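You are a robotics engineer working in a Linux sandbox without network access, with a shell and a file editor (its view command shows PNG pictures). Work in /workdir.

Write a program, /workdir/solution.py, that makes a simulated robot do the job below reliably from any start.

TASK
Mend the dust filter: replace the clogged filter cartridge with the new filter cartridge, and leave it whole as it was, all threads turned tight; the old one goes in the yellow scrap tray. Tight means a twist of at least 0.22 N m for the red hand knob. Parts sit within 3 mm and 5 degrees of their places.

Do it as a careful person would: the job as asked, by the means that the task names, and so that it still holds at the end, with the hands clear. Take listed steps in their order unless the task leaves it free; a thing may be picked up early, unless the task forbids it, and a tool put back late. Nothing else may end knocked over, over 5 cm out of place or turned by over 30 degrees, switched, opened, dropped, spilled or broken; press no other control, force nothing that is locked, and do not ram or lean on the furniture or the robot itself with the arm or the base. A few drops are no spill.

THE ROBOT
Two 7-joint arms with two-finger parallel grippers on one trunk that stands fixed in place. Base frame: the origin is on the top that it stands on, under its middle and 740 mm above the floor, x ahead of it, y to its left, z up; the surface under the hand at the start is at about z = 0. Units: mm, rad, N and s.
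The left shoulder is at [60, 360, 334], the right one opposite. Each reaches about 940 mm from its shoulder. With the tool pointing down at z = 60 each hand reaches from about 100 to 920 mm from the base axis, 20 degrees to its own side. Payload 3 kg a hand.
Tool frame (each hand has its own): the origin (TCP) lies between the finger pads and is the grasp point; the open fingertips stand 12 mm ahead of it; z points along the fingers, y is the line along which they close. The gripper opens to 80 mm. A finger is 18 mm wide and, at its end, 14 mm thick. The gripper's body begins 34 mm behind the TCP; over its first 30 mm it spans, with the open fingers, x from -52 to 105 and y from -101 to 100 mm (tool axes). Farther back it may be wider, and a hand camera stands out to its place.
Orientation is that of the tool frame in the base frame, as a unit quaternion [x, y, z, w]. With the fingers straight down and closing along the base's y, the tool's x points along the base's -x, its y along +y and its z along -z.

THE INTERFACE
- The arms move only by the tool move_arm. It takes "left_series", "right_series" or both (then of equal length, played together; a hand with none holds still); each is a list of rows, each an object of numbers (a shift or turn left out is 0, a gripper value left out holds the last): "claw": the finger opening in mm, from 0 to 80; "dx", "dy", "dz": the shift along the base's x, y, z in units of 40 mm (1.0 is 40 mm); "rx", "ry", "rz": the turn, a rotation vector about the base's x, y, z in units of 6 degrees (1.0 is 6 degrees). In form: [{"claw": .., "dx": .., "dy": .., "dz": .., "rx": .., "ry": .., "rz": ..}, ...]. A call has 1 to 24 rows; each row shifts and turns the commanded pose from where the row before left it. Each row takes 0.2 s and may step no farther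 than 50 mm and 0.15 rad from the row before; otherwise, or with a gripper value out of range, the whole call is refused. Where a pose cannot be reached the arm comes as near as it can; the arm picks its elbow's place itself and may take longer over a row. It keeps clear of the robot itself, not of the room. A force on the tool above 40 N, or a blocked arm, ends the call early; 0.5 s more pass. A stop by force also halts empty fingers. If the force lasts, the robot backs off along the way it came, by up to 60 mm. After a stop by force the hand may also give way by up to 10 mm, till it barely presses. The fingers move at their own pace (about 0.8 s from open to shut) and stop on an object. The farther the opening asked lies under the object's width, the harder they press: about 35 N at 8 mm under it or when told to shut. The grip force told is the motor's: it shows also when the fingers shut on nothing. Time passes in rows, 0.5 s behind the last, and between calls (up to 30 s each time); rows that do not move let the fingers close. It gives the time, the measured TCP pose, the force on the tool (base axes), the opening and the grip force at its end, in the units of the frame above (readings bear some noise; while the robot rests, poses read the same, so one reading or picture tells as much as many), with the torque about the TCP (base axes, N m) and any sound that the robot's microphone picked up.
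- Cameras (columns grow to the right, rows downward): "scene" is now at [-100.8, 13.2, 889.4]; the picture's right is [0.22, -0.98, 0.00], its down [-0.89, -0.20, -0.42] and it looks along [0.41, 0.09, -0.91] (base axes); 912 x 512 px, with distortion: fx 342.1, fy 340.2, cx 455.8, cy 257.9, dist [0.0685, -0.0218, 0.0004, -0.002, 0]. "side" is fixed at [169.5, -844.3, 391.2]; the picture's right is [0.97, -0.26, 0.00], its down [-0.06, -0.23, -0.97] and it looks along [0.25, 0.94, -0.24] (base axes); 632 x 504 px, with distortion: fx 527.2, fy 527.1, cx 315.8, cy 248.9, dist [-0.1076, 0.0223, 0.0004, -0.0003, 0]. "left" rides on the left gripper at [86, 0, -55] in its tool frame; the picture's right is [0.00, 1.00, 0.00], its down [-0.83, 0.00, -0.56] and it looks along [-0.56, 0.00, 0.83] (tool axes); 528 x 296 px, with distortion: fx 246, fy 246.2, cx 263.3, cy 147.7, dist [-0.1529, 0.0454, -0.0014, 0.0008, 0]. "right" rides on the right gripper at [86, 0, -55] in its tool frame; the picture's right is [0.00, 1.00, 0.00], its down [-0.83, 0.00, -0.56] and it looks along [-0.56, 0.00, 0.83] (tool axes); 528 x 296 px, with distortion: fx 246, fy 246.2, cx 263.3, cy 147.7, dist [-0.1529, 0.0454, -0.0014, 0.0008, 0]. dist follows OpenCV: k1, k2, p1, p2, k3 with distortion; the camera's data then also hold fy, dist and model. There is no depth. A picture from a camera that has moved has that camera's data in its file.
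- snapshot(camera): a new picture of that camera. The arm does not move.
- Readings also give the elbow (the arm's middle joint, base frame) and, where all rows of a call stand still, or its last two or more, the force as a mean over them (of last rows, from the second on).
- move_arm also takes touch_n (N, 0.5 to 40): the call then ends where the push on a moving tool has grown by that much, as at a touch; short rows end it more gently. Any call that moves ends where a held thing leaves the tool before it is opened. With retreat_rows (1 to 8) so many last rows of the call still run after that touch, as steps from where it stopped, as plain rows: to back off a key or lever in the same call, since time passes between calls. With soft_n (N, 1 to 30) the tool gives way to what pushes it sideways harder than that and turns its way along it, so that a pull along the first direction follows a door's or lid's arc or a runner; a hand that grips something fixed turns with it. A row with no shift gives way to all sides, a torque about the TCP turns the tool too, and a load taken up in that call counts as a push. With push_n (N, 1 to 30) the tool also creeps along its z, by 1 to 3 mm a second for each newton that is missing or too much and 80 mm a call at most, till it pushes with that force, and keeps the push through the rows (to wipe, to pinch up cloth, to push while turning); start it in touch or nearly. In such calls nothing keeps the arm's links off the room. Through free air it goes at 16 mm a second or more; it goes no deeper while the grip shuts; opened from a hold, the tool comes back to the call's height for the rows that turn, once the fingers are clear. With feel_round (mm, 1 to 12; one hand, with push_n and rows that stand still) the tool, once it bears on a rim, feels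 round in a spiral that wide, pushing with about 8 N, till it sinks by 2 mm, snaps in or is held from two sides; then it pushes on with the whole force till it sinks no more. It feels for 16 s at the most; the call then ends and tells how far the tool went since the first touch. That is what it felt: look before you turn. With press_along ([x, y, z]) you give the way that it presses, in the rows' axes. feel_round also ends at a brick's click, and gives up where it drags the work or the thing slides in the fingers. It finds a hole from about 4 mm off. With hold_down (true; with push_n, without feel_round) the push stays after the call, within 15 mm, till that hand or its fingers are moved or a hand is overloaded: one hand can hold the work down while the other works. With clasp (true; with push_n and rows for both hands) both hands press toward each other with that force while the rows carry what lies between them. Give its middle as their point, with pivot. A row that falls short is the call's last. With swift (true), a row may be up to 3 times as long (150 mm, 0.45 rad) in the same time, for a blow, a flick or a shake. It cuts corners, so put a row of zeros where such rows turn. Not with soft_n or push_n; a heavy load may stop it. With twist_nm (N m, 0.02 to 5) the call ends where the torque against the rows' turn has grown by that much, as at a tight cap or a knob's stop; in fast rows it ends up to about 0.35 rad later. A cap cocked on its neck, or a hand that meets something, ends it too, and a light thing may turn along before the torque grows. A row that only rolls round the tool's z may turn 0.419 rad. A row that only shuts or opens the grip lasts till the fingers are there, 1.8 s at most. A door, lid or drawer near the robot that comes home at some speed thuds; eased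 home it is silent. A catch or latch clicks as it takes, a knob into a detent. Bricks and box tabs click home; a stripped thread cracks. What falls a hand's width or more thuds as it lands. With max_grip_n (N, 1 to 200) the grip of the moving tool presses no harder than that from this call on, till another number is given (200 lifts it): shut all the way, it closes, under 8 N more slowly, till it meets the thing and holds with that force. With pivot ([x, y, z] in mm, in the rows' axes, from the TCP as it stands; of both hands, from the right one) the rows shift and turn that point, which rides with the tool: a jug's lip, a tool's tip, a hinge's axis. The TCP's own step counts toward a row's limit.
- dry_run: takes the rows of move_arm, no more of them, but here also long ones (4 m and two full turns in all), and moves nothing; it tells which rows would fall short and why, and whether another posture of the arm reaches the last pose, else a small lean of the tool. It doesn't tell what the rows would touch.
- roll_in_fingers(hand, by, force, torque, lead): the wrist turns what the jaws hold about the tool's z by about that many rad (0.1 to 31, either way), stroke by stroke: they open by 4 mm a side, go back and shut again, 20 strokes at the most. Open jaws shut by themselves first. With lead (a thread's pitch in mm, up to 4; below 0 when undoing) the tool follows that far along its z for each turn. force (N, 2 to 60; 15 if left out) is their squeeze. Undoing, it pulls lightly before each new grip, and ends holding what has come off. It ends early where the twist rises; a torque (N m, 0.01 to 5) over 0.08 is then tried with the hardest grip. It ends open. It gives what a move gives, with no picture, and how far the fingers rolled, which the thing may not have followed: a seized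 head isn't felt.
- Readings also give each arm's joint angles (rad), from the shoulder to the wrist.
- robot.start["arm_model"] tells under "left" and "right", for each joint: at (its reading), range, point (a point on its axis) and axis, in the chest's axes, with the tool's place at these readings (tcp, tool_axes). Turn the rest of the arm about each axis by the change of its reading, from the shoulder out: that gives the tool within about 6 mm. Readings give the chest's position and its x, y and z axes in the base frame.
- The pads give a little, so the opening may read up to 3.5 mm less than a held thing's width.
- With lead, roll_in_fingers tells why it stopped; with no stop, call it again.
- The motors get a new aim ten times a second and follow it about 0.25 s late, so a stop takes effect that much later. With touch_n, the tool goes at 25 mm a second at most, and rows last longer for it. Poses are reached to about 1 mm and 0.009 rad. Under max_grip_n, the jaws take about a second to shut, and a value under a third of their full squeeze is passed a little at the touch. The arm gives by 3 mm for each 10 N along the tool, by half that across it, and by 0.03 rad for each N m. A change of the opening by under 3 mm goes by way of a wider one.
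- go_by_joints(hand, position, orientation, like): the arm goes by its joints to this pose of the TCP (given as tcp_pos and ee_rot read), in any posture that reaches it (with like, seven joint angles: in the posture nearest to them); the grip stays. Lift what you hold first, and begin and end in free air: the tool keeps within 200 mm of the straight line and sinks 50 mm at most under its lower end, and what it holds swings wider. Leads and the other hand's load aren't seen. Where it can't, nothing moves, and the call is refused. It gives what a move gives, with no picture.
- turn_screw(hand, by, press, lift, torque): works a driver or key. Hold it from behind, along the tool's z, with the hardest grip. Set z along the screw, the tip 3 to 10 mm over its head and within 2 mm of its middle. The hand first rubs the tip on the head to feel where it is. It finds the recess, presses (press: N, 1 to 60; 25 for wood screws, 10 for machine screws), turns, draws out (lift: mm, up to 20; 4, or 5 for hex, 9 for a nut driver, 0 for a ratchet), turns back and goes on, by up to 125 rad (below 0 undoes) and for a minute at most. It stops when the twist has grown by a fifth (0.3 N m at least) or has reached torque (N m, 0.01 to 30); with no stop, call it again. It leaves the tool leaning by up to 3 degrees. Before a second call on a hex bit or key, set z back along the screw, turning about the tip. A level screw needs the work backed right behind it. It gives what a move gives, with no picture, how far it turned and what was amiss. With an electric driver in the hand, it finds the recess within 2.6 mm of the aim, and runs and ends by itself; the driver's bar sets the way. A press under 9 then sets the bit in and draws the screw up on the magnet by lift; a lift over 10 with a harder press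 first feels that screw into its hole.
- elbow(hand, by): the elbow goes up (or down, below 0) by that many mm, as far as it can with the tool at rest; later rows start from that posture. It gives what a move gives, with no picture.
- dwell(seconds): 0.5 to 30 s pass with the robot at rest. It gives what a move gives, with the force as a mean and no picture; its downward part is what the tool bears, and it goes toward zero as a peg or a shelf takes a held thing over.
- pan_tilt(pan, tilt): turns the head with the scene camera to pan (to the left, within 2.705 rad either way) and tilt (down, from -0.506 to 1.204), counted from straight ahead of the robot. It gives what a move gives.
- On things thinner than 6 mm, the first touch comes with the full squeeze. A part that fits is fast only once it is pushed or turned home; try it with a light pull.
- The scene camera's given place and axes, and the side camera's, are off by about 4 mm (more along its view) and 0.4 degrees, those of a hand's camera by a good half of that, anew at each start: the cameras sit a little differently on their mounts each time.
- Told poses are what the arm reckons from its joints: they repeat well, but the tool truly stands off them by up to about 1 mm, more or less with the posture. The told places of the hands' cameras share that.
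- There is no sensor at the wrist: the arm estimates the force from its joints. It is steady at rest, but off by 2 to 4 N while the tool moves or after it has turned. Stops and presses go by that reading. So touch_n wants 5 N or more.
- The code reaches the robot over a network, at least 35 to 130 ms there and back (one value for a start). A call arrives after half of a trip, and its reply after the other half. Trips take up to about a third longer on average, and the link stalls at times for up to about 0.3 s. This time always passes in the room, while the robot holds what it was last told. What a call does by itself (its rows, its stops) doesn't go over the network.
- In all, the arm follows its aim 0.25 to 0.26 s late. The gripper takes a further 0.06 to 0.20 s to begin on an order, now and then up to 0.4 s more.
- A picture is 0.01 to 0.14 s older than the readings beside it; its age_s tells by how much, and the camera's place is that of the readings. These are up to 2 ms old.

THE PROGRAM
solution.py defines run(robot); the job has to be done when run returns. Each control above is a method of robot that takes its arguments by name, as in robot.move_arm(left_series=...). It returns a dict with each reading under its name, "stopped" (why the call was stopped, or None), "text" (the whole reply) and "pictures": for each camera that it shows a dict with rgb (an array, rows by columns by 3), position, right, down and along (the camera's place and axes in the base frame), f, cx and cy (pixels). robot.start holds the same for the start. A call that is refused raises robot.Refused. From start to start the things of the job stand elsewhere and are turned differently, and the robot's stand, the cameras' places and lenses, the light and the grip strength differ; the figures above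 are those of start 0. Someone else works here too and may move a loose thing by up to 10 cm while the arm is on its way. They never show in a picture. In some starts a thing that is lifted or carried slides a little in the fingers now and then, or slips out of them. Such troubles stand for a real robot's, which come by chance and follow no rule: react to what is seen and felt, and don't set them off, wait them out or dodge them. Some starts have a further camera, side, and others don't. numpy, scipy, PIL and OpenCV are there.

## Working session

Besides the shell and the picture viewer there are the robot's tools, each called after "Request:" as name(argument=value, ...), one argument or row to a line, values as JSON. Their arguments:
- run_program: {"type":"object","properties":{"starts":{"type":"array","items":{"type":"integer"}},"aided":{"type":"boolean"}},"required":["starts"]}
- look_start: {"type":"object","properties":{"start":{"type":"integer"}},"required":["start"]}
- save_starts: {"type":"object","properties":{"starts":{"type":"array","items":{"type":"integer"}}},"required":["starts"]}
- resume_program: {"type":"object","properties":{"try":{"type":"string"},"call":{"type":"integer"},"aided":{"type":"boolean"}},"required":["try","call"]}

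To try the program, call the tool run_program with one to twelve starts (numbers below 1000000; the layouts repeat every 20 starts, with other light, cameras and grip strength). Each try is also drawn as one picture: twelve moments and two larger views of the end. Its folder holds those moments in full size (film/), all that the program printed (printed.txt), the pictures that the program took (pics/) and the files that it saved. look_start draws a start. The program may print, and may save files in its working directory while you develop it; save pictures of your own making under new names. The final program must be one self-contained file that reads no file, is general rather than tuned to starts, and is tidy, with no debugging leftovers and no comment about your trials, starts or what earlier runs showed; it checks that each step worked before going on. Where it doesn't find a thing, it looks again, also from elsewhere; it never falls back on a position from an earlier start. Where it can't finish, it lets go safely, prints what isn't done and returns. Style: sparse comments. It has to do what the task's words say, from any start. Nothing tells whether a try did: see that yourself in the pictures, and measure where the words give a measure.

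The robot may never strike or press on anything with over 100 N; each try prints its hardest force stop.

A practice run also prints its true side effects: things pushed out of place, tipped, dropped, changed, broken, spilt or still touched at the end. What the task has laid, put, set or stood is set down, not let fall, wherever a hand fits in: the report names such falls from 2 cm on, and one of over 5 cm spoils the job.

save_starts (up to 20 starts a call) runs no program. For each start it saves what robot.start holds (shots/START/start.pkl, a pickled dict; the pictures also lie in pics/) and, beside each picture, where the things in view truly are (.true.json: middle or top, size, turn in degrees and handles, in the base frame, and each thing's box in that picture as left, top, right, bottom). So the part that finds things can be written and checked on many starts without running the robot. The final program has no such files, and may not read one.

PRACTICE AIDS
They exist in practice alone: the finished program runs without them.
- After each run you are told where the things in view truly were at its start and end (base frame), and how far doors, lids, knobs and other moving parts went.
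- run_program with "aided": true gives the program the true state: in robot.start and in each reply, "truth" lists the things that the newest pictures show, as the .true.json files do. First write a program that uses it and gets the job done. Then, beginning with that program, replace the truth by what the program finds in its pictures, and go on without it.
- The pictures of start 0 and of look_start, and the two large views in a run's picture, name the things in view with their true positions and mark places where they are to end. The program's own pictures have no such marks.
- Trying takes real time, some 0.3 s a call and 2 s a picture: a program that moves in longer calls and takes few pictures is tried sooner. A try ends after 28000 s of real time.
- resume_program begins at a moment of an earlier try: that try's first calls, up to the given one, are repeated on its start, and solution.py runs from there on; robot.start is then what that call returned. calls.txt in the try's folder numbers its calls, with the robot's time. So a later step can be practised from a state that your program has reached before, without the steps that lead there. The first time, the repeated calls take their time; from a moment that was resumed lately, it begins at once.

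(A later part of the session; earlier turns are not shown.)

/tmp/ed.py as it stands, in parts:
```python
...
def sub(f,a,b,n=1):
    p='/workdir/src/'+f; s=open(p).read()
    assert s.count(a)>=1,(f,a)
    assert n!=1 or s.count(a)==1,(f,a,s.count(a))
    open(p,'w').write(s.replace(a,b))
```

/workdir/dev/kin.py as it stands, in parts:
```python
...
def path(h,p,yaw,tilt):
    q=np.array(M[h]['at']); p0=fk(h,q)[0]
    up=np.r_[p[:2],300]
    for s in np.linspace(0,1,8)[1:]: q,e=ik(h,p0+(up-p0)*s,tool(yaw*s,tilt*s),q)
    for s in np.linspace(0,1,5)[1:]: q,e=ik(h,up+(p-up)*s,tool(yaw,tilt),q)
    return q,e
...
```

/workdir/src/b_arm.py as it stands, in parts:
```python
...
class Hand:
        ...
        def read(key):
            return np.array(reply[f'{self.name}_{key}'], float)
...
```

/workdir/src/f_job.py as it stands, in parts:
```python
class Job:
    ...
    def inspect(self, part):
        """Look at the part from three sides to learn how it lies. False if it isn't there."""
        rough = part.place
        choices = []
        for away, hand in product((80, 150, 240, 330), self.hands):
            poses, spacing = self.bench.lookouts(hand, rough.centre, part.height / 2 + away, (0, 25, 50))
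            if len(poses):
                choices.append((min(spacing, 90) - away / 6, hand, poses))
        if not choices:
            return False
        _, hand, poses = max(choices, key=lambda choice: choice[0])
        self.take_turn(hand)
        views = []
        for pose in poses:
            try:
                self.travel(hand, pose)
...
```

```bash
cd /workdir; cat src/e_plan.py
```

```text
class Bench:
    """What stands where, and the choice of poses and ways that keep clear of it."""

    def __init__(self, hands):
        self.hands = hands
        *self.parts, self.tray, self.leaflet = make_things()
        self.unit, self.leaflet_width = None, np.inf

    def in_tray(self, points, margin=0.0):
        centre, axes = self.tray.place
        return np.all(np.abs((points - centre) @ axes)[..., :2] < TRAY_SIZE / 2 + margin, -1)

    def before_leaflet(self, points):
        """How far the points are in front of the leaflet, above it or beside it."""
        x, y, z = np.moveaxis((points - self.leaflet.along(0)) @ self.leaflet.place.axes, -1, 0)
        ahead = (LEAFLET_SLOPE * z - x - 2) / math.hypot(1, LEAFLET_SLOPE)
        return np.maximum.reduce([ahead, z - LEAFLET_HEIGHT, np.abs(y) - self.leaflet_width / 2 - 15])

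    def leaflet_edges(self):
        local = [(LEAFLET_SLOPE * z, y * LEAFLET_WIDTH, z)
                 for y in np.linspace(-0.5, 0.5, 7) for z in np.linspace(0, LEAFLET_HEIGHT, 5)]
        return self.leaflet.along(0) + local @ self.leaflet.place.axes.T

    def robot_spheres(self, hand):
        """Spheres well round the mast, the arms' bases and the other arm at rest."""
        found = [[(0, 0, 22, 52), (42, 0, 95, 40)], chain((0, 0, 80), (-105, 0, 880), 32)]
        for other in self.hands:
            found.append(chain(other.arm.shoulder * (0.7, 1, 0.1), other.arm.shoulder, 90))
            if other is not hand:
                found += [other.rest_spheres + (0, 0, 0, 20), [(*other.arm.shoulder, 155)]]
        return np.vstack(found)

    def obstacles(self, hand, skip=None, at_unit=False, cramped=False):
        """Spheres round everything but the hand's own arm, the part `skip` and, if so, the unit's axis."""
        u = self.unit
        found = [self.robot_spheres(hand) - (0, 0, 0, 50 * cramped)]
        for s in (-1, 1):
            hose = u + np.array([(0, 0, 22), (0, s * 100, 22), (35, s * 135, 20), (135, s * 135, 12)])
            found += [chain(a, b, 16) for a, b in zip(hose, hose[1:])]
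            found += [chain(u + (s * 42, -55, 0), u + (s * 42, 55, 0), 9),
                      chain(u + (-42, s * 55, 0), u + (42, s * 55, 0), 9)]
        found.append(np.c_[u + 28 * heading(np.arange(0, 360, 30)) + 22 * UP, np.full(12, 22)])
        if self.tray.place is not None:
            centre, axes = self.tray.place
            corners = centre + np.c_[SQUARE * TRAY_SIZE / 2, np.full(4, 6)] @ axes.T
            found += [chain(a, b, 12) for a, b in zip(corners, np.roll(corners, 1, 0))]
        if not at_unit:
            found.append(chain(u + 45 * UP, u + (ROD_TOP - 6) * UP, 8))
        found += [p.spheres() for p in self.parts
                  if p is not skip and p.place is not None and not (at_unit and p.mounted)]
        return np.vstack(found)

    def clearance(self, spheres, obstacles, table=True):
        """Least room (mm) round each set of spheres: to obstacles, leaflet, walls and table."""
        centres, radii = spheres[..., :3], spheres[..., 3]
        squares = (centres ** 2).sum(-1)[..., None] - 2 * centres @ obstacles[:, :3].T + (obstacles[:, :3] ** 2).sum(1)
        room = (np.sqrt(np.maximum(squares, 0)) - obstacles[:, 3]).min(-1)
        x, y, z = np.moveaxis(centres - self.unit, -1, 0)
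        walls = np.minimum(BACK_WALL - x, LEFT_WALL - y) - 0.7 * np.maximum(radii - 25, 0)
        room = np.minimum.reduce([room, self.before_leaflet(centres), walls])
        if table:
            room = np.minimum(room, np.where(z > radii, 3 * (z - radii) + 20 + radii, z))
        return (room - radii).min(-1)

    def rate(self, hand, poses, obstacles, gap=80, least_room=2, wrist_turn=2.0, cramped=False):
        """How good each pose, and the way down to it, is for the hand (below 0: no good)."""
        over = poses.copy()
        over[:, 2] = np.maximum(poses[:, 2], TRAVEL_HEIGHT)
        q, margin = hand.arm.solve(np.vstack([poses, over]))
        room = self.clearance(hand.arm.spheres(q, gap), obstacles).reshape(2, -1).min(0) - least_room
        margin = np.minimum(margin, wrist_turn - np.abs(q[:, 4])).reshape(2, -1).min(0)
        margin[np.ptp(q[:, 4].reshape(2, -1), axis=0) > 1.5] = -1  # the wrist would flip on the way down
        if not cramped:
            margin[drawn_back(poses, Arm.WRIST)[:, 0] < -40] = -1  # behind the mast
        for spot in hand.barred:
            margin[(apart(poses, spot) < 50) & (np.abs(poses - spot)[:, 3:].max(1) < 22)] = -1
        ease = np.minimum(np.minimum(room / 45, margin / 0.55), 1)
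        stretch = np.maximum(apart(poses, hand.arm.shoulder) - 450, 0)
        score = (ease + 0.002 * np.minimum(room, 80) + 0.1 * margin) / (1 + stretch / 350)
        return np.where((room > 0) & (margin > 0.1), score, -1.0)

    def lookouts(self, hand, point, distance, leans):
        """Three poses that face the point, with the camera in places far apart; and how far apart."""
        poses = hand.arm.poses_round(point, leans, step=18)
        poses = drawn_back(poses, distance)
        poses = poses[self.rate(hand, poses, self.obstacles(hand)) > 0.3]
        if not len(poses):
            return poses, 0.0
        cameras = poses[:, :3] + tool_axes(poses) @ Hand.CAMERA
        gaps = np.minimum(np.linalg.norm(cameras[:, None] - cameras, axis=2), 110)
        gaps -= np.abs(poses[:, None] - poses)[..., 3:] @ (0.01, 0.1)
        least = np.minimum(np.minimum(gaps[:, :, None], gaps[:, None]), gaps)
        poses = poses[list(np.unravel_index(least.argmax(), least.shape))]
        return poses[np.argsort(-poses[:, 3])], least.max()

    def swings(self, hand, goal):
        """Clear ways for the empty hand to swing to the goal, as lists of (pose, posture); the shortest first."""
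        obstacles, end = self.obstacles(hand), hand.arm.solve(goal)[0][0]

        def room(a, b):
            spheres = hand.arm.spheres(np.linspace(a, b, 20).reshape(-1, 7), 80)
            return self.clearance(spheres, obstacles).reshape(20, -1).min(0)

        least = min(12, room(hand.joints, hand.joints)[0] - 6, room(end, end)[0] - 6)
        if room(hand.joints, end)[0] > least:
            yield [(goal, end)]
        random = np.random.default_rng(0)
        middle = np.array([350, 220 * hand.arm.side, 420, 0, 30])
        stops = random.dirichlet((1, 1, 1), 120) @ [hand.pose, goal, middle]
        stops[:, 3:] = random.uniform((min(hand.pose[3], goal[3]) - 30, 0), (max(hand.pose[3], goal[3]) + 30, 55), (120, 2))
        postures, margin = hand.arm.solve(stops)
        for i in np.argsort(np.linalg.norm(postures - (hand.joints + end) / 2, axis=1)):
            if margin[i] > 0.15 and min(room(hand.joints, postures[i]), room(postures[i], end)) > least:
                yield [(stops[i], postures[i]), (goal, end)]

    def room_for_load(self, hand, poses, obstacles):
        q, margin = hand.arm.solve(poses)
        room = np.minimum(self.clearance(hand.arm.spheres(q, hand.load.width), obstacles),
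                          self.clearance(hand.load_spheres(poses), obstacles, table=False))
        return np.where(margin > 0.1, room, np.minimum(room, 0))

    def room_for_arm(self, hand, goals, obstacles):
        """The least room round wrist and elbow on rows through these goals, in which the elbow may swing out."""
        postures = hand.arm.follow(hand.joints, [hand.aim, *goals])
        return self.clearance(hand.arm.link_spheres(postures), obstacles).min()

    def route(self, hand, end):
        """The lowest clear way for the hand's load, as poses from above it to above the end; or None."""
        part, start, shoulder = hand.load, hand.aim, hand.arm.shoulder
        at_unit = part.mounted or min(apart(p, self.unit) for p in (start, end)) < 12
        obstacles = self.obstacles(hand, part, at_unit)
        count = 2 + int(max(apart(start, end) / 28, np.linalg.norm((end - start)[3:]) / 7))
        way = np.linspace(start, end, count)
        reach = np.linspace(apart(start, shoulder), apart(end, shoulder), count)
        swing = np.linspace(*(bearing(p[:3] - shoulder) for p in (start, end)), count)
        way[:, :2] = (shoulder + reach[:, None] * heading(swing))[:, :2]
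        lowest = max(start[2] + 15, end[2] + 20, ROD_TOP + 22 + part.grip if at_unit else 0)
        best = (-5, None)
        for height in np.arange(min(lowest, TRAVEL_HEIGHT + 20), TRAVEL_HEIGHT + 40, 15):
            way[:, 2] = height
            room = self.room_for_load(hand, way, obstacles).min()
            if room > best[0]:
                best = room, way.copy()
            if room > 18:
                break
        if best[1] is None:
            return None
        way = self.lowered(hand, best[1], min(start[2], end[2]) + 35) if at_unit else best[1]
        return way if self.room_for_arm(hand, [*way, end], obstacles) > -5 else None

    def lowered(self, hand, way, floor):
        """The level way, sunk toward that height at its ends wherever there is ample room."""
        levels = np.linspace(way[0, 2], floor, 9)
        poses = np.array([at_height(pose, z) for z in levels[1:] for pose in way])
        clear = self.room_for_load(hand, poses, self.obstacles(hand, hand.load)).reshape(-1, len(way)) > 25
        heights = maximum_filter1d(levels[np.logical_and.accumulate(clear).sum(0)], 3)
        way[:, 2] = np.minimum(np.maximum.accumulate(heights), np.maximum.accumulate(heights[::-1])[::-1])
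        return way

    def free_spots(self, part, hand, near, keep_clear=()):
        """Places on the table where the part could stand, the best first."""
        x, y = np.meshgrid(np.arange(-260, 210, 20.0), np.arange(-440, 441, 20.0))
        spots = self.unit + np.c_[x.ravel(), y.ravel(), np.zeros(x.size)]
        reach = apart(spots, hand.arm.shoulder)
        least = max(340 - 200 * math.sin(math.radians(part.lean)), 210)
        spots = spots[(reach > least) & (reach < 640) & (spots[:, 0] > 40) & ~self.in_tray(spots)]
        obstacles = np.vstack([self.obstacles(hand, part), *keep_clear])
        room = self.clearance(np.array([part.spheres(spot) for spot in spots]), obstacles, table=False)
        cost = apart(spots, near) - 5 * np.minimum(room, 60)
        return [spots[i] for i in np.argsort(cost) if room[i] > 10]
```

```bash
cd /workdir; sed -n 305,500p src/f_job.py
```

```text
                continue
            score = np.full(len(poses), -1.0)
            obstacles = self.bench.obstacles(hand, part, part.mounted)
            score[fits] = np.min([self.bench.rate(hand, drawn_back(poses[fits], back), obstacles, part.opening, -2)
                                  for back in {0, RUN_IN * bool(hold.side)}], 0)
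            worth = np.minimum(score, 0.9) + score / 100 - np.maximum(tilt - 8, 0) / 25 - askew / 60
            worth += 0.1 * (hand is self.turner) - np.abs(ends - part.lean) / 200 - hold.rest / 90
            i = np.where(score > 0, worth, -np.inf).argmax()
            if score[i] > 0:
                grasps.append(Grasp(hand, poses[i], hold, ends[i], tilt[i] + hold.rest, worth[i]))
        return max(grasps, key=lambda grasp: grasp.worth, default=None)

    def prospect(self, part, place):
        """The grasp that the part would offer at that place, or None."""
        kept, part.place = part.place, place
        grasp = self.loose_grasp(part)
        part.place = kept
        return grasp

    def room_needed(self):
        """Spheres round the hands as they will stand to change the cartridge."""
        needed, bench = [], self.bench
        place, self.bowl.place = self.bowl.place, None
        for part, foot in ((self.old, bench.tray.along(TRAY_FLOOR)), (self.new, bench.unit + self.new.seat * UP)):
            plan = self.plan(part, foot, self.hands)
            if plan:
                needed += list(plan[0].arm.spheres(plan[0].arm.solve(np.array(plan[1:]))[0], 80))
        self.bowl.place = place
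        return needed

    def parking(self, hand, lean, yaw, tilt=0):
        """A pose near that yaw that sets the load on a free spot, from which it can be righted or fitted later."""
        part, lying = hand.load, tilt > 16

        def usable(pose):
            if lying:
                then = self.prospect(part, part.resting(carried(hand.held_at, pose)))
                if then is None or then.tilt > max(tilt - 25, 16):
                    return False
            return self.bench.route(hand, pose) is not None

        keep_clear = self.room_needed() if part is self.bowl and not self.new.mounted else []
        taker = self.turner if part in (self.knob, self.bowl) else hand
        obstacles = self.bench.obstacles(hand, part)
        height = max(-(part.outline(hand.held_at) @ tool_axes([0, 0, 0, 0, lean])[2]).min(), hand.lowest(lean) + 1)
        best = (0, None)
        for rank, spot in enumerate(self.bench.free_spots(part, taker, hand.pose, keep_clear)):
            poses = hand.arm.poses_round(spot + height * UP, [lean], yaw, 30 if lying else 10)
            score = self.bench.rate(hand, poses, obstacles, part.opening)
            free = self.bench.clearance(hand.load_spheres(poses), obstacles, table=False) > 8
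            score = np.where(free & (score > 0), score + 1 - self.turn_cost(part, poses[:, 3] - yaw), -1)
            better = [i for i in np.argsort(-score)[:8] if score[i] > best[0]]
            best = next(((score[i], poses[i]) for i in better if usable(poses[i])), best)
            good_enough = (1.2 if lying else 1.8) - 0.015 * rank
            if best[0] > max(good_enough, 0):
                break
        if best[1] is None:
            raise Retry(f'there is no room to set the {part.name} down')
        note('  parking', part.name, round(best[0], 2), np.round(best[1]).tolist())  # DBG
        return best[1]

    # Picking and placing

    def approach(self, part, choose):
        """Stand a hand over the part and look; returns the choice (hand, grasp, ...) for where it then is."""
        self.in_doubt = [part]
        for _ in range(4):
            choice = choose()
            if choice is None:
                raise Retry(f'no hand gets at the {part.name}')
            hand, pose, *rest = choice
            self.take_turn(hand)
            lookout = drawn_back(raised(pose, 30 if part is self.knob else 50), 25)
            self.travel(hand, lookout)
            before = part.place
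            DBG['tag'] = 'approach ' + part.name  # DBG
            self.locate(part, hand.look())
            turn = bearing((part.place.axes @ before.axes.T)[:, 0])
            if apart(part.place.centre, before.centre) < 12 and not (part.fallen and abs(turn) > 15):
                pose[:3] += part.place.centre - before.centre
                if part.fallen or part is self.knob:
                    pose[3] += wrap(turn, 36)
                return hand, pose, *rest
        raise Retry(f'the {part.name} keeps moving')

    def reach(self, part, hand, pose, by_rim=False):
        stops = [drawn_back(pose, RUN_IN), pose] if by_rim else [pose]
        hand.go(at_height(stops[0], hand.aim[2]), claw=part.opening)
        if all(hand.feel(stop, 10) for stop in stops):
            hand.settle(pose)
        elif not part.fallen or np.linalg.norm((hand.pose - pose)[:3]) > 9:
            hand.barred.append(pose)
            raise Retry(f'the fingers met something on the way to the {part.name}')

    def close_on(self, part, hand, by_rim=False):
        hand.grip(0, max_grip_n=200)
        part.fitted = False
        if abs(hand.gap - (0 if by_rim else part.width)) > (22 if part.fallen else 5):
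            if part.fallen:
                hand.barred.append(hand.pose)
            raise Retry(f'the fingers missed the {part.name}')

    def grasp(self, part, hand, pose, by_rim=False):
        self.reach(part, hand, pose, by_rim)
        self.close_on(part, hand, by_rim)
        hand.take(part)

    def carry(self, hand, end):
        """Lift the load and bring it over the end pose."""
        way = self.bench.route(hand, end)
        if way is None:
            hand.barred.append(end)
            raise Retry(f'there is no clear way for the {hand.load.name}')
        hand.go(way[0], step=18)
        hand.load.mounted = False
        inject(self, hand, way)  # DBG
        try:
            hand.go(*way[1:], step=30)
        except Retry:
            if not hand.lost_load():
                reached = np.linalg.norm(way - hand.pose, axis=1).argmin()
                hand.go(*way[max(reached - 1, 0)::-1], step=30)
                hand.barred.append(end)
            raise

    def release(self, hand, floor):
        part = hand.load
        part.place = seen = hand.from_tool(hand.held_at)
        lying = slant_of(np.abs(seen.axes[:, 2])) > 35 or part is self.knob and seen.axes[2, 2] < 0
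        if not lying:
            part.place = part.upright(np.r_[seen.centre[:2], floor], bearing(seen.axes[:, 0]))
        hand.grip(part.opening)
        way = [drawn_back(hand.aim, RUN_IN)] if lying else []
        hand.go(*way, raised(way[0] if lying else hand.aim, 45), step=20)

    def put_down(self, hand, end, floor=0.0, on_anything=False):
        part = hand.load
        self.carry(hand, end)
        if hand.aim[2] > end[2] + 46:
            hand.go(raised(end, 45), step=20)
        hand.feel(at_height(end, max(end[2] - 20, hand.lowest(end[4]))), 8, 23)
        note('  down', part.name, round(hand.pose[2] - end[2], 1))  # DBG
        if hand.pose[2] > end[2] + 22 and not on_anything:
            hand.barred.append(end)
            raise Retry(f'something is under the {part.name}')
        self.release(hand, floor)

    def set_aside(self, part):
        """Stand the part on a free spot of the table."""
        fallen, self.in_doubt = part.fallen, [part]
        if self.loose_grasp(part) is None:
            if not part.mounted and (fallen or part is self.knob):
                self.drag(part)
            for hand in self.hands:
                hand.barred.clear()
            raise Retry(f'no hand could take the {part.name} where it was')
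        hand, pose, hold, lean, tilt, _ = self.approach(part, lambda: self.loose_grasp(part))
        note('  loose', part.name, round(_, 2), hand.name, np.round(pose).tolist(), hold.level, round(lean), round(tilt))  # DBG
        self.grasp(part, hand, pose, bool(hold.side))
        self.put_down(hand, self.parking(hand, lean, pose[3], tilt))
        if fallen and (not self.inspect(part) or part.fallen):
            raise Retry(f'the {part.name} does not stand upright yet')

    def tidy(self, *parts):
        """Stand up dropped parts, as far as they are in the way or easy to get at."""
        for part in parts:
            if self.near_unit(part) or part.fallen and self.loose_grasp(part):
                self.set_aside(part)

    def near_unit(self, part, within=105):
        return apart(part.place.centre, self.bench.unit) < within

    def promise(self, part, shift):
        """How good it is to shift the part so: by how soon, going on that way, it could be taken."""
        centre, axes = part.place
        moved = part.spheres() + np.multiply.outer(np.arange(0, 5.5, 0.5), np.r_[shift, 0])[:, None]
        room = self.bench.clearance(moved, self.bench.obstacles(self.turner, part), table=False)
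        free = np.logical_and.accumulate(room > min(room[0], 0) - 3)
        for count in (1, 2, 3, 5):
            if free[2 * count] and self.prospect(part, Place(centre + count * shift, axes)):
                return 3 - 0.4 * count + min(room[2 * count], 60) / 200
        return min(room[2], 100) / 200 if free[2] else -np.inf

    def drags(self, part, cramped=False):
        """Ways to drag the part, the best first: the hand, its pose on top, its stroke and the part's shift."""
        centre, axes = part.place
        top = np.r_[centre[:2], part.outline(part.place)[:, 2].max() + 9]
        line = bearing(axes[:, 2])
        rolls = heading(line + 90) * (part is not self.knob and abs(axes[2, 2]) < 0.5)
        found = []
        for stroke in DRAG * heading(line + np.arange(0, 360, 30)):
            lag = rolls * (rolls @ stroke) / 2
            worth = self.promise(part, stroke - lag)
            for hand in self.hands if worth > -np.inf else ():
                poses = drawn_back(hand.arm.poses_round(top - lag / 2, DRAG_LEANS, step=18), 3)
                obstacles = self.bench.obstacles(hand, part, cramped=cramped)
```

```bash
cd /workdir; cat src/c_cam.py src/d_vision.py src/dbg.py; cat dev/build.py dev/ed.py dev/lg.sh dev/tp.py; cat dev/inj4.py
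```

```text
class View:
    """A picture with its lens and pose, and how much each pixel has of each colour."""

    FINGER = [(x, y, z) for x in (-11, 11) for y, z in ((0, 13), (16, 13), (0, -14), (6, -40), (42, -40))]

    def __init__(self, picture, hand=None):
        self.told = (np.array(picture['position'], float),
                     np.array([picture['right'], picture['down'], picture['along']], float))
        self.focal = np.array([picture['f'], picture.get('fy', picture['f'])], float)
        self.centre = np.array([picture['cx'], picture['cy']], float)
        self.dist = np.array(picture.get('dist', [0] * 5), float)
        self.correct(hand.camera_error if hand else np.zeros(6))
        self.shades = self.split_colours(np.asarray(picture['rgb'], np.float32))
        self.open = np.ones(self.shades['red'].shape, np.float32)
        for side in (-1, 1) if hand else ():
            finger = (self.FINGER + np.array([0, hand.gap / 2, 0])) * (1, side, 1)
            self.hide(hand.pose[:3] + finger @ hand.axes.T)

    def hide(self, points):
        """Leave the convex body with these points out of account."""
        fill(self.open, self.pixels(points), 0)

    @staticmethod
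    def split_colours(rgb):
        bright = rgb.max(2)
        grey = (np.ptp(rgb, axis=2) < 0.25 * bright) & (bright >= np.median(bright))
        white = np.float32(rgb[grey].mean(0) if grey.any() else bright.mean())
        hue, saturation, value = cv2.split(cv2.cvtColor(rgb / white, cv2.COLOR_RGB2HSV))

        def near(wanted, width):
            return ramp(np.abs(wrap(hue - wanted)), width + 4, width - 4)
        caps = near(22, 11) * ramp(value, 0.12, 0.25)
        soft = cv2.GaussianBlur(rgb / white, None, 1.0) + 0.01
        tint = 1 - 2 * soft[..., 2] / (soft[..., 0] + soft[..., 1])
        cream = ramp(tint, 0.01, 0.06) * ramp(cv2.dilate(tint, np.ones((5, 5))), 0.35, 0.2)
        red = near(-4, 16) * ramp(saturation, 0.15, 0.4)
        return {'red': red, 'not red': 1 - red, 'cream': cream,
                'orange': caps * ramp(saturation, 0.3, 0.65),
                'brown': caps * ramp(saturation, 0.15, 0.4),
                'yellow': near(46, 12) * ramp(saturation, 0.3, 0.6),
                'dark': ramp(np.log(value + 0.01), -0.2, -1.6) * ramp(saturation, 0.5, 0.25)}

    def correct(self, error):
        """Take the camera to sit shifted (mm) and turned (degrees) in its own axes."""
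        origin, frame = self.told
        self.origin = origin + error[:3] @ frame
        self.frame = Rotation.from_rotvec(error[3:], degrees=True).as_matrix() @ frame

    def pixels(self, points):
        q = (points - self.origin) @ self.frame.T
        depth = np.maximum(q[..., 2], 1.0)
        x, y = np.clip(q[..., 0] / depth, -2, 2), np.clip(q[..., 1] / depth, -2, 2)
        k1, k2, p1, p2, k3 = self.dist
        r = np.minimum(x * x + y * y, 3.0)
        gain = 1 + r * (k1 + r * (k2 + r * k3))
        bent = [x * gain + 2 * p1 * x * y + p2 * (r + 2 * x * x), y * gain + p1 * (r + 2 * y * y) + 2 * p2 * x * y]
        return np.stack(bent, -1) * self.focal + self.centre

    def sample(self, image, points):
        """The image's values at a grid of points."""
        return cv2.remap(image, self.pixels(points).astype(np.float32), None, cv2.INTER_LINEAR)

    def match(self, thing, place):
        """How well the thing's colours fill their outlines and end there, and how much of that is in view."""
        centre, axes = place
        pixels = self.pixels(thing.outline(place))
        blur = int(np.clip(14 * self.focal[0] / np.linalg.norm(centre - self.origin), 7, 21)) | 1
        low, high = np.int32(pixels.min(0)) - blur, np.int32(pixels.max(0)) + blur
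        start, end = np.maximum(low, 0), np.minimum(high, self.open.shape[::-1])
        if (end <= start).any() or (high - low).max() > 450:
            return 0.0, 0.0
        window, patch = (np.s_[a[1]:b[1], a[0]:b[0]] for a, b in ((start, end), (start - low, end - low)))
        depths = np.abs(thing.levels - (self.origin - centre) @ axes[:, 2])
        order = np.lexsort([-depths, [colour != 'cream' for colour in thing.colours]])  # the bowl is clear
        results = []
        for colour in filter(None, dict.fromkeys(thing.colours)):
            drawn = np.zeros(3 * (high - low)[::-1], np.float32)
            for i in order:
                fill(drawn, 3 * (pixels[thing.cuts[i]:thing.cuts[i + 1]] - low) + 1, thing.colours[i] == colour)
            drawn = cv2.resize(drawn, tuple(high - low), interpolation=cv2.INTER_AREA)
            edge = drawn - cv2.blur(drawn, (blur, blur))
            inner, outer = (np.maximum(sign * edge[patch], 0) * self.open[window] for sign in (1, -1))
            inside, around = ((band * self.shades[colour][window]).sum() / (band.sum() + 1) for band in (inner, outer))
            results.append((inside - around, 2 * min(inner.sum(), outer.sum()) / (np.abs(edge).sum() + 1)))
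        return np.average(results, 0, [2, 1][:len(results)])


def fill(image, pixels, value):
    cv2.fillConvexPoly(image, cv2.convexHull(np.int32(np.round(pixels * 16))), float(value), cv2.LINE_8, 4)


SHIFT, SPIN, HEIGHT, TILT = (0, 1), (5,), (2,), (3, 4)


def likeness(thing, place, views):
    """How well the views, by how much they show of it, bear out the thing at this place (0 to 1)."""
    contrast, share = np.array([view.match(thing, place) for view in views]).T
    return contrast @ share / max(share.sum(), 0.5)


def refine(thing, place, views, free, reach=5.0):
    """The place nearby that fits best, moving only in the `free` ways, and its likeness."""
    steps = np.eye(6)[list(free)] * reach * (1, 1, 1, 3, 3, 3)

    def moved(x):
        change = x @ steps
        return Place(place.centre + change[:3], Rotation.from_rotvec(change[3:], degrees=True).as_matrix() @ place.axes)

    x = np.zeros(len(free))
    for size in (1.0, 0.25):
        simplex = x + size * np.vstack([np.zeros(len(x)), np.eye(len(x))])
        best = minimize(lambda x: -likeness(thing, moved(x), views), x, method='Nelder-Mead',
                        options=dict(initial_simplex=simplex, xatol=0.02, fatol=1e-3, maxfev=40 * len(x)))
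        x = best.x
    return moved(x), -best.fun


def alike(a, b):
    """Whether two places differ by no more than a camera's error."""
    return np.linalg.norm(a.centre - b.centre) < 7 and a.axes[:, 2] @ b.axes[:, 2] > 0.99


def best_of(fits):
    return max(fits, key=lambda fit: fit[1], default=(None, 0.0))


def best_fit(thing, seeds, views, free=SHIFT + SPIN):
    seeds = sorted(seeds, key=lambda place: -likeness(thing, place, views))
    return best_of(refine(thing, seed, views, free) for seed in seeds[:3])


def spread(points, distance):
    around = np.vstack([np.zeros(3), distance * heading(np.arange(0, 360, 60))])
    return (np.reshape(points, (-1, 1, 3)) + around).reshape(-1, 3)


def seeds_near(thing, place):
    return [Place(centre, turned(spin) @ place.axes) for centre in spread(place.centre, 8) for spin in thing.spins]


def seeds_by_colour(thing, views, stance, allowed):
    """Places in this stance round the allowed spots where the views show most of the thing's colour."""
    (z, slant, roll), lift = stance, thing.levels[0]
    x, y = np.meshgrid(np.arange(-220, 780, 5.0), np.arange(-740, 741, 5.0))
    grid = np.dstack([x, y, np.full_like(x, z + lift * math.cos(math.radians(slant)))])
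    colour = sum(view.sample(view.shades[thing.colours[0]] * view.open, grid) for view in views)
    colour /= np.maximum(sum(view.sample(view.open, grid) for view in views), 1)
    fine, coarse = (cv2.GaussianBlur(colour, None, size * thing.radius / 5) for size in (0.6, 1.4))
    blob = fine - coarse
    found = (blob == cv2.dilate(blob, np.ones((7, 7)))) & (blob > 0.02) & allowed(grid)
    spots = spread(grid[found][np.argsort(-blob[found])[:3]], 0.35 * thing.radius)
    turns = [turned(spin, slant, roll) for spin in (range(0, 360, 30) if slant % 180 else thing.spins)]
    return [Place(spot - lift * axes[:, 2], axes) for spot in spots for axes in turns]


def pinpoint(part, place, view):
    """The place of an upright part, made exact by its sharpest feature."""
    if part.mark is None or slant_of(place.axes[:, 2]) > 9:
        return place
    exact, fit = refine(part.mark, place, [view], SHIFT, 1.0)
    return exact if fit > 0.25 and apart(exact.centre, place.centre) < 4 else place


def calibrate(top, sightings):
    """The knob's top and each hand's camera error, from the pixels where the hands saw that top."""
    def misses(x):
        found = [x[:3] / (10, 10, 0.6)]
        for error, seen in zip(x[3:].reshape(-1, 6), sightings):
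            found.append(error / (2, 2, 2, 0.25, 0.25, 0.25))
            for view, pixel in seen:
                view.correct(error)
                found.append((view.pixels(top + x[:3]) - pixel) / 0.5)
        return np.concatenate(found)

    x = least_squares(misses, np.zeros(3 + 6 * len(sightings)), loss='soft_l1', f_scale=3).x
    return top + x[:3], x[3:].reshape(-1, 6)


DBG = {'n': 0, 'truth': {}, 'last': {}, 'log': open('log.txt', 'w', buffering=1)}  # DBG
NAMES = {'knob': 'red hand knob', 'bowl': 'filter bowl', 'clogged cartridge': 'clogged filter cartridge', 'new cartridge': 'new filter cartridge', 'tray': 'yellow scrap tray'}
def note(*what):  # DBG
    print(*what, file=DBG['log'])
def describe(thing, place, fit):
    if place is None: return 'none'
    s = '%s slant %d spin %d fit %.2f' % (np.round(place.centre, 1).tolist(), slant_of(place.axes[:, 2]), bearing(place.axes[:, 0]), fit)
    t = DBG['last'].get(NAMES[thing.name]) or DBG['truth'].get(NAMES[thing.name])
    if t:
        c = np.array(t['centre'], float); c[2] = np.mean(t['foot_top_z'])
        if thing.name == 'knob' and t['tilt'] < 8: c += heading(t['yaw'] + 180.)
        s += ' ERR %s tilt %d dspin %d' % (np.round(place.centre - c, 1).tolist(), t['tilt'], wrap(bearing(place.axes[:, 0]) - t['yaw'], 72))
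    return s
def log(hand, reply, options):  # DBG
    extra = [l for l in reply['text'].split('\n') if not l.startswith(('left_', 'right_', 'left j', 'right j', 'chest', 'head', 'time', 'stopped', 'stops so far'))]  # DBG
    note('   ', hand.name[0], reply['time'], np.round(hand.pose, 1).tolist(), 'e', np.round(hand.pose - hand.aim, 1).tolist(), 'F', hand.force.tolist(), 'T', hand.twist, 'g', hand.gap, 'q', np.round(hand.joints, 1).tolist(), options or '', (reply['stopped'] or '')[:90], extra or '')  # DBG
def snapshot(robot, name, hand=None):  # DBG
    reply = robot.snapshot(camera=name)  # DBG
    picture = reply['pictures'][name]  # DBG
    DBG['n'] += 1  # DBG
    truth = reply.get('truth') or []  # DBG
    DBG['last'] = {t['name']: t for t in truth}  # DBG
    DBG['truth'].update(DBG['last'])  # DBG
    state = None if hand is None else (hand.pose, hand.axes, hand.gap, hand.camera_error)  # DBG
    pickle.dump(dict(picture, state=state, truth=truth, tag=DBG.get('tag'), cam=name), open('s%03d.pkl' % DBG['n'], 'wb'))  # DBG
    note('    pic', DBG['n'], name, DBG.get('tag'))  # DBG
    return picture  # DBG
def inject(job, hand, way): pass
def spoil(job, part, aim): return aim
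import sys,glob,re
mode=sys.argv[1] if len(sys.argv)>1 else 'dev'
out=sys.argv[2] if len(sys.argv)>2 else '/workdir/solution.py'
fs=sorted(f for f in glob.glob('/workdir/src/[a-z]_*.py'))
if mode!='final': fs.append('/workdir/src/dbg.py')
if mode=='stub': fs.append('/workdir/src/stub.py')
fs+=sys.argv[3:]
L=[]
for f in fs:
    for l in open(f):
        s=l.rstrip('\n')
        if mode=='final':
            if s.endswith('# DBG'): continue
            if s.endswith('# DBGAS'): s=re.sub(r' as \w+:  # DBGAS',':',s)
            s=s.replace('  # FINAL','')
        elif s.endswith('# FINAL'): continue
        L.append(s)
open(out,'w').write('\n'.join(L).rstrip()+'\n')
import re
def sub(f,a,b,n=1):
    p='/workdir/src/'+f; s=open(p).read()
    assert s.count(a)>=1,(f,a)
    assert n!=1 or s.count(a)==1,(f,a,s.count(a))
    open(p,'w').write(s.replace(a,b))
#!/bin/bash
# brief log: lg.sh rundir
grep -v "^    [rl] [0-9]\|^    pic" $1/log.txt | cut -c1-${2:-170}
"""offline planning helpers"""
import sys, glob, pickle, json, types, time
import numpy as np
src=''.join(l for f in sorted(glob.glob('/workdir/src/[a-f]_*.py')) for l in open(f) if not l.rstrip().endswith('# FINAL'))
exec(compile(src,'src','exec'))
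VERB=[False]
def note(*a):
    if VERB[0]: print(*a)
def describe(*a): return ''
DBG={}
def make(s):
    st=pickle.load(open(f'/workdir/shots/{s}/start.pkl','rb'))
    tr={}
    for f in glob.glob(f'/workdir/shots/{s}/pics/*.true.json'): tr.update({t['name']:t for t in json.load(open(f))['things']})
    job=Job(types.SimpleNamespace(start=st))
    b=job.bench
    job.set_unit(np.array(tr['filter bowl']['centre'],float))
    t=tr.get('leaflet')
    b.leaflet.place=b.leaflet.upright(np.array(t['centre'])*(1,1,0)-96.5*heading(t['yaw']+90.),t['yaw']+90.) if t else b.leaflet.upright(b.unit+(170,0,0))
    t=tr.get('tray') or tr['yellow scrap tray']
    b.tray.place=b.tray.upright(np.array(t.get('top',t.get('centre')),float)*(1,1,0),t['yaw'])
    job.new.place=job.new.upright(np.array(tr['new filter cartridge']['centre'],float)*(1,1,0))
    job.choose_turner()
    return job
DBG['dropped'] = set()
CASES = {}
def inject(job, hand, way):
    part, b = hand.load, job.bench
    seed = round(job.robot.start['right_tcp_pos'][0])
    name, target = CASES.get(seed, ('knob', (40, 100)))
    if DBG['dropped'] or part.name != name: return
    DBG['dropped'].add(part.name)
    hand.go(at_height(hand.aim, 330))
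    hand.go(np.r_[260, 150 * hand.arm.side, 340, hand.aim[3:]])
    target = np.array([*target, 0.])
    for k in range(10):
        poses = hand.arm.poses_round(target + (k * 15, 0, part.grip + 30), (0, 25, 50, 65), step=20)
        centres = poses[:, :3] + tool_axes(poses) @ hand.held_at.centre
        poses[:, :2] -= (centres - poses[:, :3])[:, :2]
        score = b.rate(hand, poses, b.obstacles(hand, part, cramped=True), 60, 0, 3, True)
        score[b.clearance(hand.load_spheres(poses), b.robot_spheres(hand), table=False) < -5] = -1
        if part is not job.knob: score[np.abs(poses[:, 4] - hand.aim[4]) < 24] = -1
        good = [p for p in poses[np.argsort(-score)][:min(20, (score > 0).sum())]]
        pose = next((p for p in good if hand.can_pass(at_height(p, 330), p, at_height(p, 330), hand.rest)), None)
        if pose is not None: break
    else:
        note('INJECT none'); return
    hand.move(at_height(pose, 330), pose)
    note('INJECT drop', part.name, np.round(hand.pose), np.round(b.unit))
    hand.play([{'claw': 80.0}, {}, {}, {}])
    hand.load = None
    hand.move(at_height(pose, 330), hand.rest)
    raise Retry(f'the {part.name} slipped out of the fingers (injected)')
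CASES.update( {568: ('knob', (-50, 90)), 566: ('knob', (70, -30)), 456: ('bowl', (20, 190)), 576: ('knob', (-20, -90)), 533: ('bowl', (10, 110)), 635: ('new cartridge', (0, -130)), 445: ('clogged cartridge', (30, 130)), 481: ('bowl', (100, -40)), 570: ('knob', (40, 200)), 469: ('new cartridge', (85, -20))} )
```

```bash
cd /workdir; cp -r src dev/src_0850; python3 - <<'E'
import sys; sys.path.insert(0,'dev')
from ed import sub
sub('f_job.py',"choices.append((min(spacing, 90) - away / 6, hand, poses))","choices.append((min(spacing, 90) - 80 * (away > 200), hand, poses))")
E
python3 dev/build.py final; python3 -m pyflakes solution.py 2>&1 | head; awk 'length>120{print FILENAME": "FNR": "length}' solution.py; sed -n 283,306p src/f_job.py
```

```text
python3.13: No module named pyflakes
solution.py: 209: 121
solution.py: 351: 121
solution.py: 740: 124

    def loose_grasp(self, part):
        """The grasp that takes the part however it lies, and rights it best; or None."""
        grasps = []
        leans = [part.lean] if part.mounted and part in (self.old, self.new) else LEANS
        for hold, hand in product(part.holds, self.hands):
            axis = hold.way * part.place.axes[:, 2]
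            slant, point = slant_of(axis), part.along(hold.level)
            sideways = 9 < slant < 165
            point[2] = max(point[2], 17) + 4 * (sideways and part is not self.knob)
            line, period = (bearing(axis), 180) if sideways else (part.spin, 36 if part is self.knob else 18)
            poses = hand.arm.poses_round(point, leans, line, 18)
            poses[:, :3] += hold.side * heading(poses[:, 3] + 90)
            toward = heading(poses[:, 3]) @ axis > 0 if sideways else poses[:, 4] > 10
            upright = poses[:, 4] + (slant > 9) * np.where(toward, -slant, slant)
            ends = np.clip(upright + hold.rest, hold.leans[0], hold.leans[1] + 17 * (slant > 135))
            tilt, askew = np.abs(upright + hold.rest - ends), np.abs(wrap(poses[:, 3] - line, period))
            fits = (np.abs(upright) <= hold.widest) & (tilt < 16) & (askew < (1 if part is self.bowl else 20))
            if part is self.knob:
                fits[:], ends = True, np.where(askew < 20, ends, np.clip(poses[:, 4], *hold.leans))
                tilt = np.abs(upright - ends)
            if not fits.any():
                continue
            score = np.full(len(poses), -1.0)
```

Request:
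run_program(
  starts=[200,201],
)

```text
start 200: the program ran to its end; ended at 446 s after 261 calls; force stops 0; side effects: none; picture: runs/038_start200/film.png
truly, at the start (base frame, mm): new filter cartridge middle [254.0, -293.0, 38.0], turned -88.0 degrees; filter bowl middle [327.0, 12.0, 94.0], turned -90.0 degrees; red hand knob middle [327.0, 11.0, 160.0], turned -90.0 degrees; clogged filter cartridge middle [327.0, 12.0, 78.0], turned -90.0 degrees; tray top [316.0, 268.0, 4.0], turned -107.0 degrees; leaflet middle [608.0, -29.0, 133.0], turned -91.0 degrees
truly, at the end (base frame, mm): new filter cartridge middle [327.0, 12.0, 78.0], turned -89.0 degrees; filter bowl middle [327.0, 12.0, 94.0], turned -93.0 degrees; red hand knob middle [326.0, 11.0, 160.0], turned -125.0 degrees; clogged filter cartridge middle [315.0, 267.0, 42.0], turned -80.0 degrees; tray top [316.0, 268.0, 4.0], turned -107.0 degrees; yellow scrap tray middle [316.0, 268.0, 18.0], turned -107.0 degrees
Trying again: the bowl is not as it was left.
The knob is tight: it bore 0.44 N m.
The filter is mended.

start 201: the program ran to its end; ended at 418 s after 247 calls; force stops 0; side effects: none; picture: runs/038_start201/film.png
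truly, at the start (base frame, mm): new filter cartridge middle [278.0, -199.0, 38.0], turned 142.0 degrees; filter bowl middle [327.0, -88.0, 94.0], turned -90.0 degrees; red hand knob middle [327.0, -89.0, 160.0], turned -90.0 degrees; clogged filter cartridge middle [327.0, -88.0, 78.0], turned -90.0 degrees; tray top [180.0, 151.0, 4.0], turned -62.0 degrees; leaflet middle [600.0, -138.0, 133.0], turned -94.0 degrees
truly, at the end (base frame, mm): new filter cartridge middle [327.0, -88.0, 78.0], turned 141.0 degrees; filter bowl middle [327.0, -88.0, 94.0], turned -90.0 degrees; red hand knob middle [327.0, -89.0, 160.0], turned -98.0 degrees; clogged filter cartridge middle [178.0, 152.0, 42.0], turned -90.0 degrees; tray top [180.0, 151.0, 4.0], turned -62.0 degrees
The knob is tight: it bore 0.50 N m.
The filter is mended.
```

```bash
cd /workdir; cp solution.py dev/final_0855.py; ls runs | tail -5; ls runs/038_start200; cat runs/038_start200/printed.txt
```

```text
037_start4
037_start5
037_start6
038_start200
038_start201
calls.txt
film
film.png
pics
printed.txt
solution.py
Trying again: the bowl is not as it was left.
The knob is tight: it bore 0.44 N m.
The filter is mended.
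```

View /workdir/runs/038_start200/film.png

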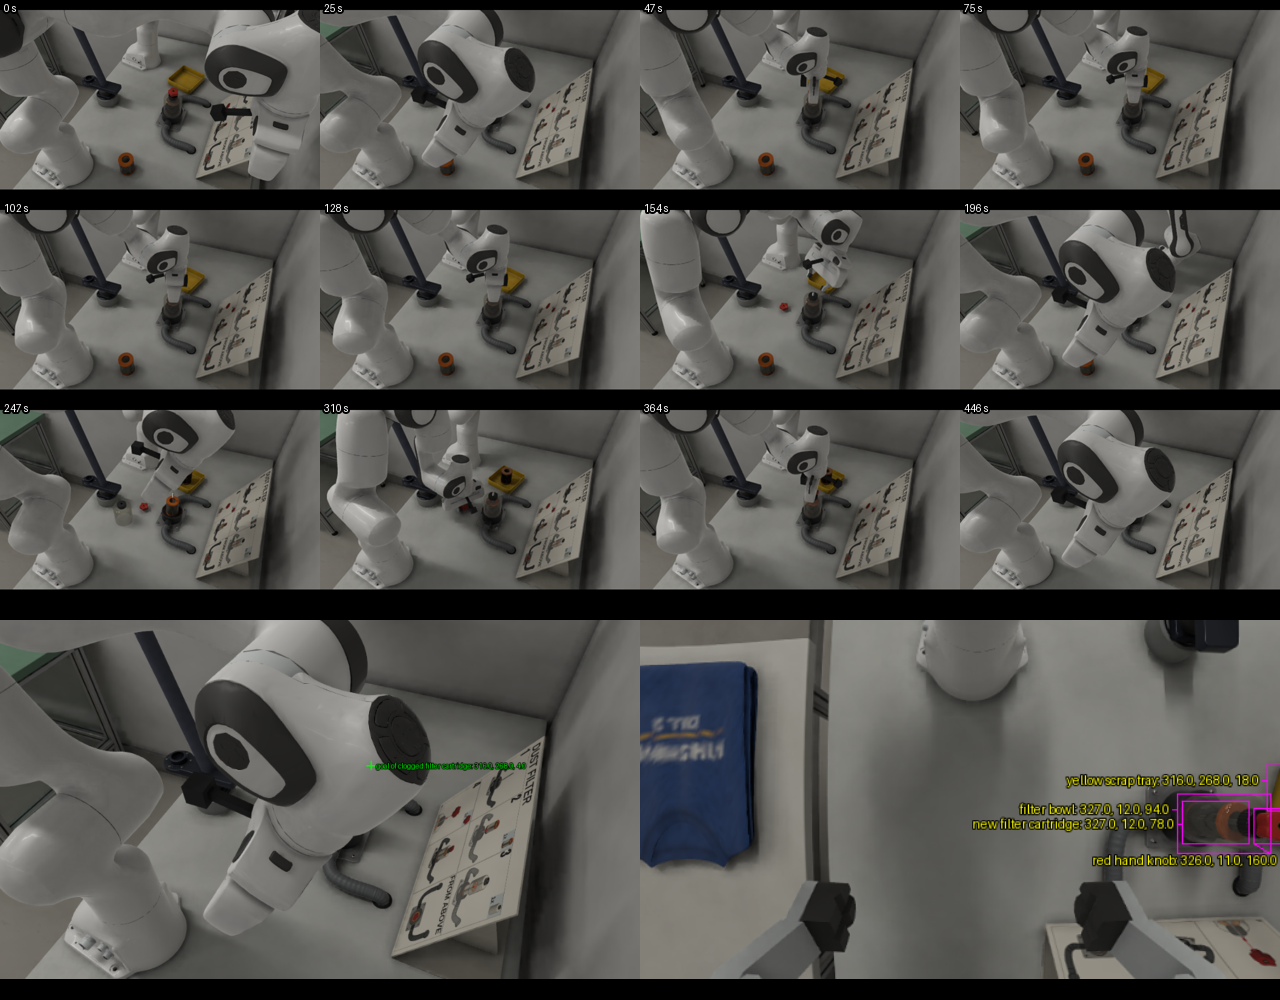

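```bash
cd /workdir
grep -n "INJECT\|RETRY\|STEP\|loose\|parking\|drag\|stance" runs/037_start18/log.txt | cut -c1-170 | sed -n 1,40p; echo; python3 - <<'E'
import re,glob,numpy as np
# elbow twist (q3) seen in natural runs
for pat in ('032','034','037'):
    out=[]
    for f in sorted(glob.glob(f'/workdir/runs/{pat}_*/log.txt')):
        q=np.array([eval(m) for m in re.findall(r" q (\[[^\]]*\])",open(f).read())])
        out.append((f.split('/')[-2][4:],float(np.abs(q[:,2]).max()),float(np.abs(q[:,0]).max())))
    print(pat,out)
E
```

```text
1:STEP find the filter 0.0
36:STEP find the tray and the new cartridge 34.4
39:STEP gauge the seated knob 34.4
50:STEP take the knob off 47.8
86:  parking knob 1.27 [347.0, -78.0, 16.0, 29.0, 0.0]
95:STEP take the bowl off 157.4
102:  loose bowl 1.01 right [227.0, -39.0, 148.0, 54.0, 30.0] 108 30 0
109:  parking bowl 1.46 [127.0, 82.0, 108.0, 54.0, 30.0]
114:INJECT drop bowl [ 41. 108. 138.  -4.  65.] [227. -38.   0.]
117:RETRY the bowl slipped out of the fingers (injected) 186.0 25.1
138:  stance bowl [43.3, 155.5, 40.0] slant 89 spin 9 fit 0.62 ERR [-0.7, -0.5, 0.0] tilt 90 dspin -17
140:STEP put the clogged cartridge in the tray 208.8
168:STEP clear the way 243.4
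175:  loose bowl -0.24 left [96.0, 164.0, 44.0, 9.0, 62.0] 108 -28 0
181:  parking bowl 1.0 [127.0, 42.0, 108.0, -241.0, -28.0]
190:RETRY there is no clear way for the left hand 218.6 287.0
193:RETRY there is no clear way for the left hand 218.6 289.0
194:RETRY there is no clear way for the left hand 218.6 289.0
195:RETRY there is no clear way for the left hand 218.6 289.0
196:RETRY there is no clear way for the left hand 218.6 289.0
197:RETRY there is no clear way for the left hand 218.6 289.0
198:RETRY there is no clear way for the left hand 218.6 289.0
199:RETRY there is no clear way for the left hand 218.6 289.0
200:RETRY there is no clear way for the left hand 218.6 289.0
201:RETRY there is no clear way for the left hand 218.6 289.0
202:RETRY there is no clear way for the left hand 218.6 289.0
203:RETRY there is no clear way for the left hand 218.6 289.0
204:RETRY there is no clear way for the left hand 218.6 289.0
205:RETRY there is no clear way for the left hand 218.6 289.0
206:RETRY there is no clear way for the left hand 218.6 289.0
207:RETRY there is no clear way for the left hand 218.6 289.0

032 [('start75', 0.5, 1.3), ('start76', 0.7, 1.3), ('start77', 0.5, 1.3), ('start78', 0.6, 1.5), ('start79', 0.7, 1.2), ('start80', 0.7, 1.2), ('start81', 0.6, 1.5), ('start82', 0.6, 1.6), ('start83', 0.7, 1.5), ('start84', 0.5, 1.4), ('start85', 0.6, 1.2), ('start86', 0.5, 1.3)]
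034 [('start87', 0.6, 1.2), ('start88', 0.6, 1.3), ('start89', 0.7, 1.3), ('start90', 0.6, 1.5), ('start91', 0.5, 1.5), ('start92', 0.6, 1.3), ('start93', 0.5, 1.5), ('start94', 0.7, 1.6), ('start95', 0.5, 1.2), ('start96', 0.5, 1.2), ('start97', 0.7, 1.3), ('start98', 0.7, 1.5)]
037 [('start0', 0.7, 1.3), ('start1', 0.8, 2.5), ('start10', 2.2, 1.6), ('start13', 1.1, 1.7), ('start16', 0.8, 1.3), ('start18', 1.7, 2.9), ('start3', 0.6, 1.5), ('start4', 0.6, 1.4), ('start5', 0.6, 1.2), ('start6', 1.1, 1.3)]
```

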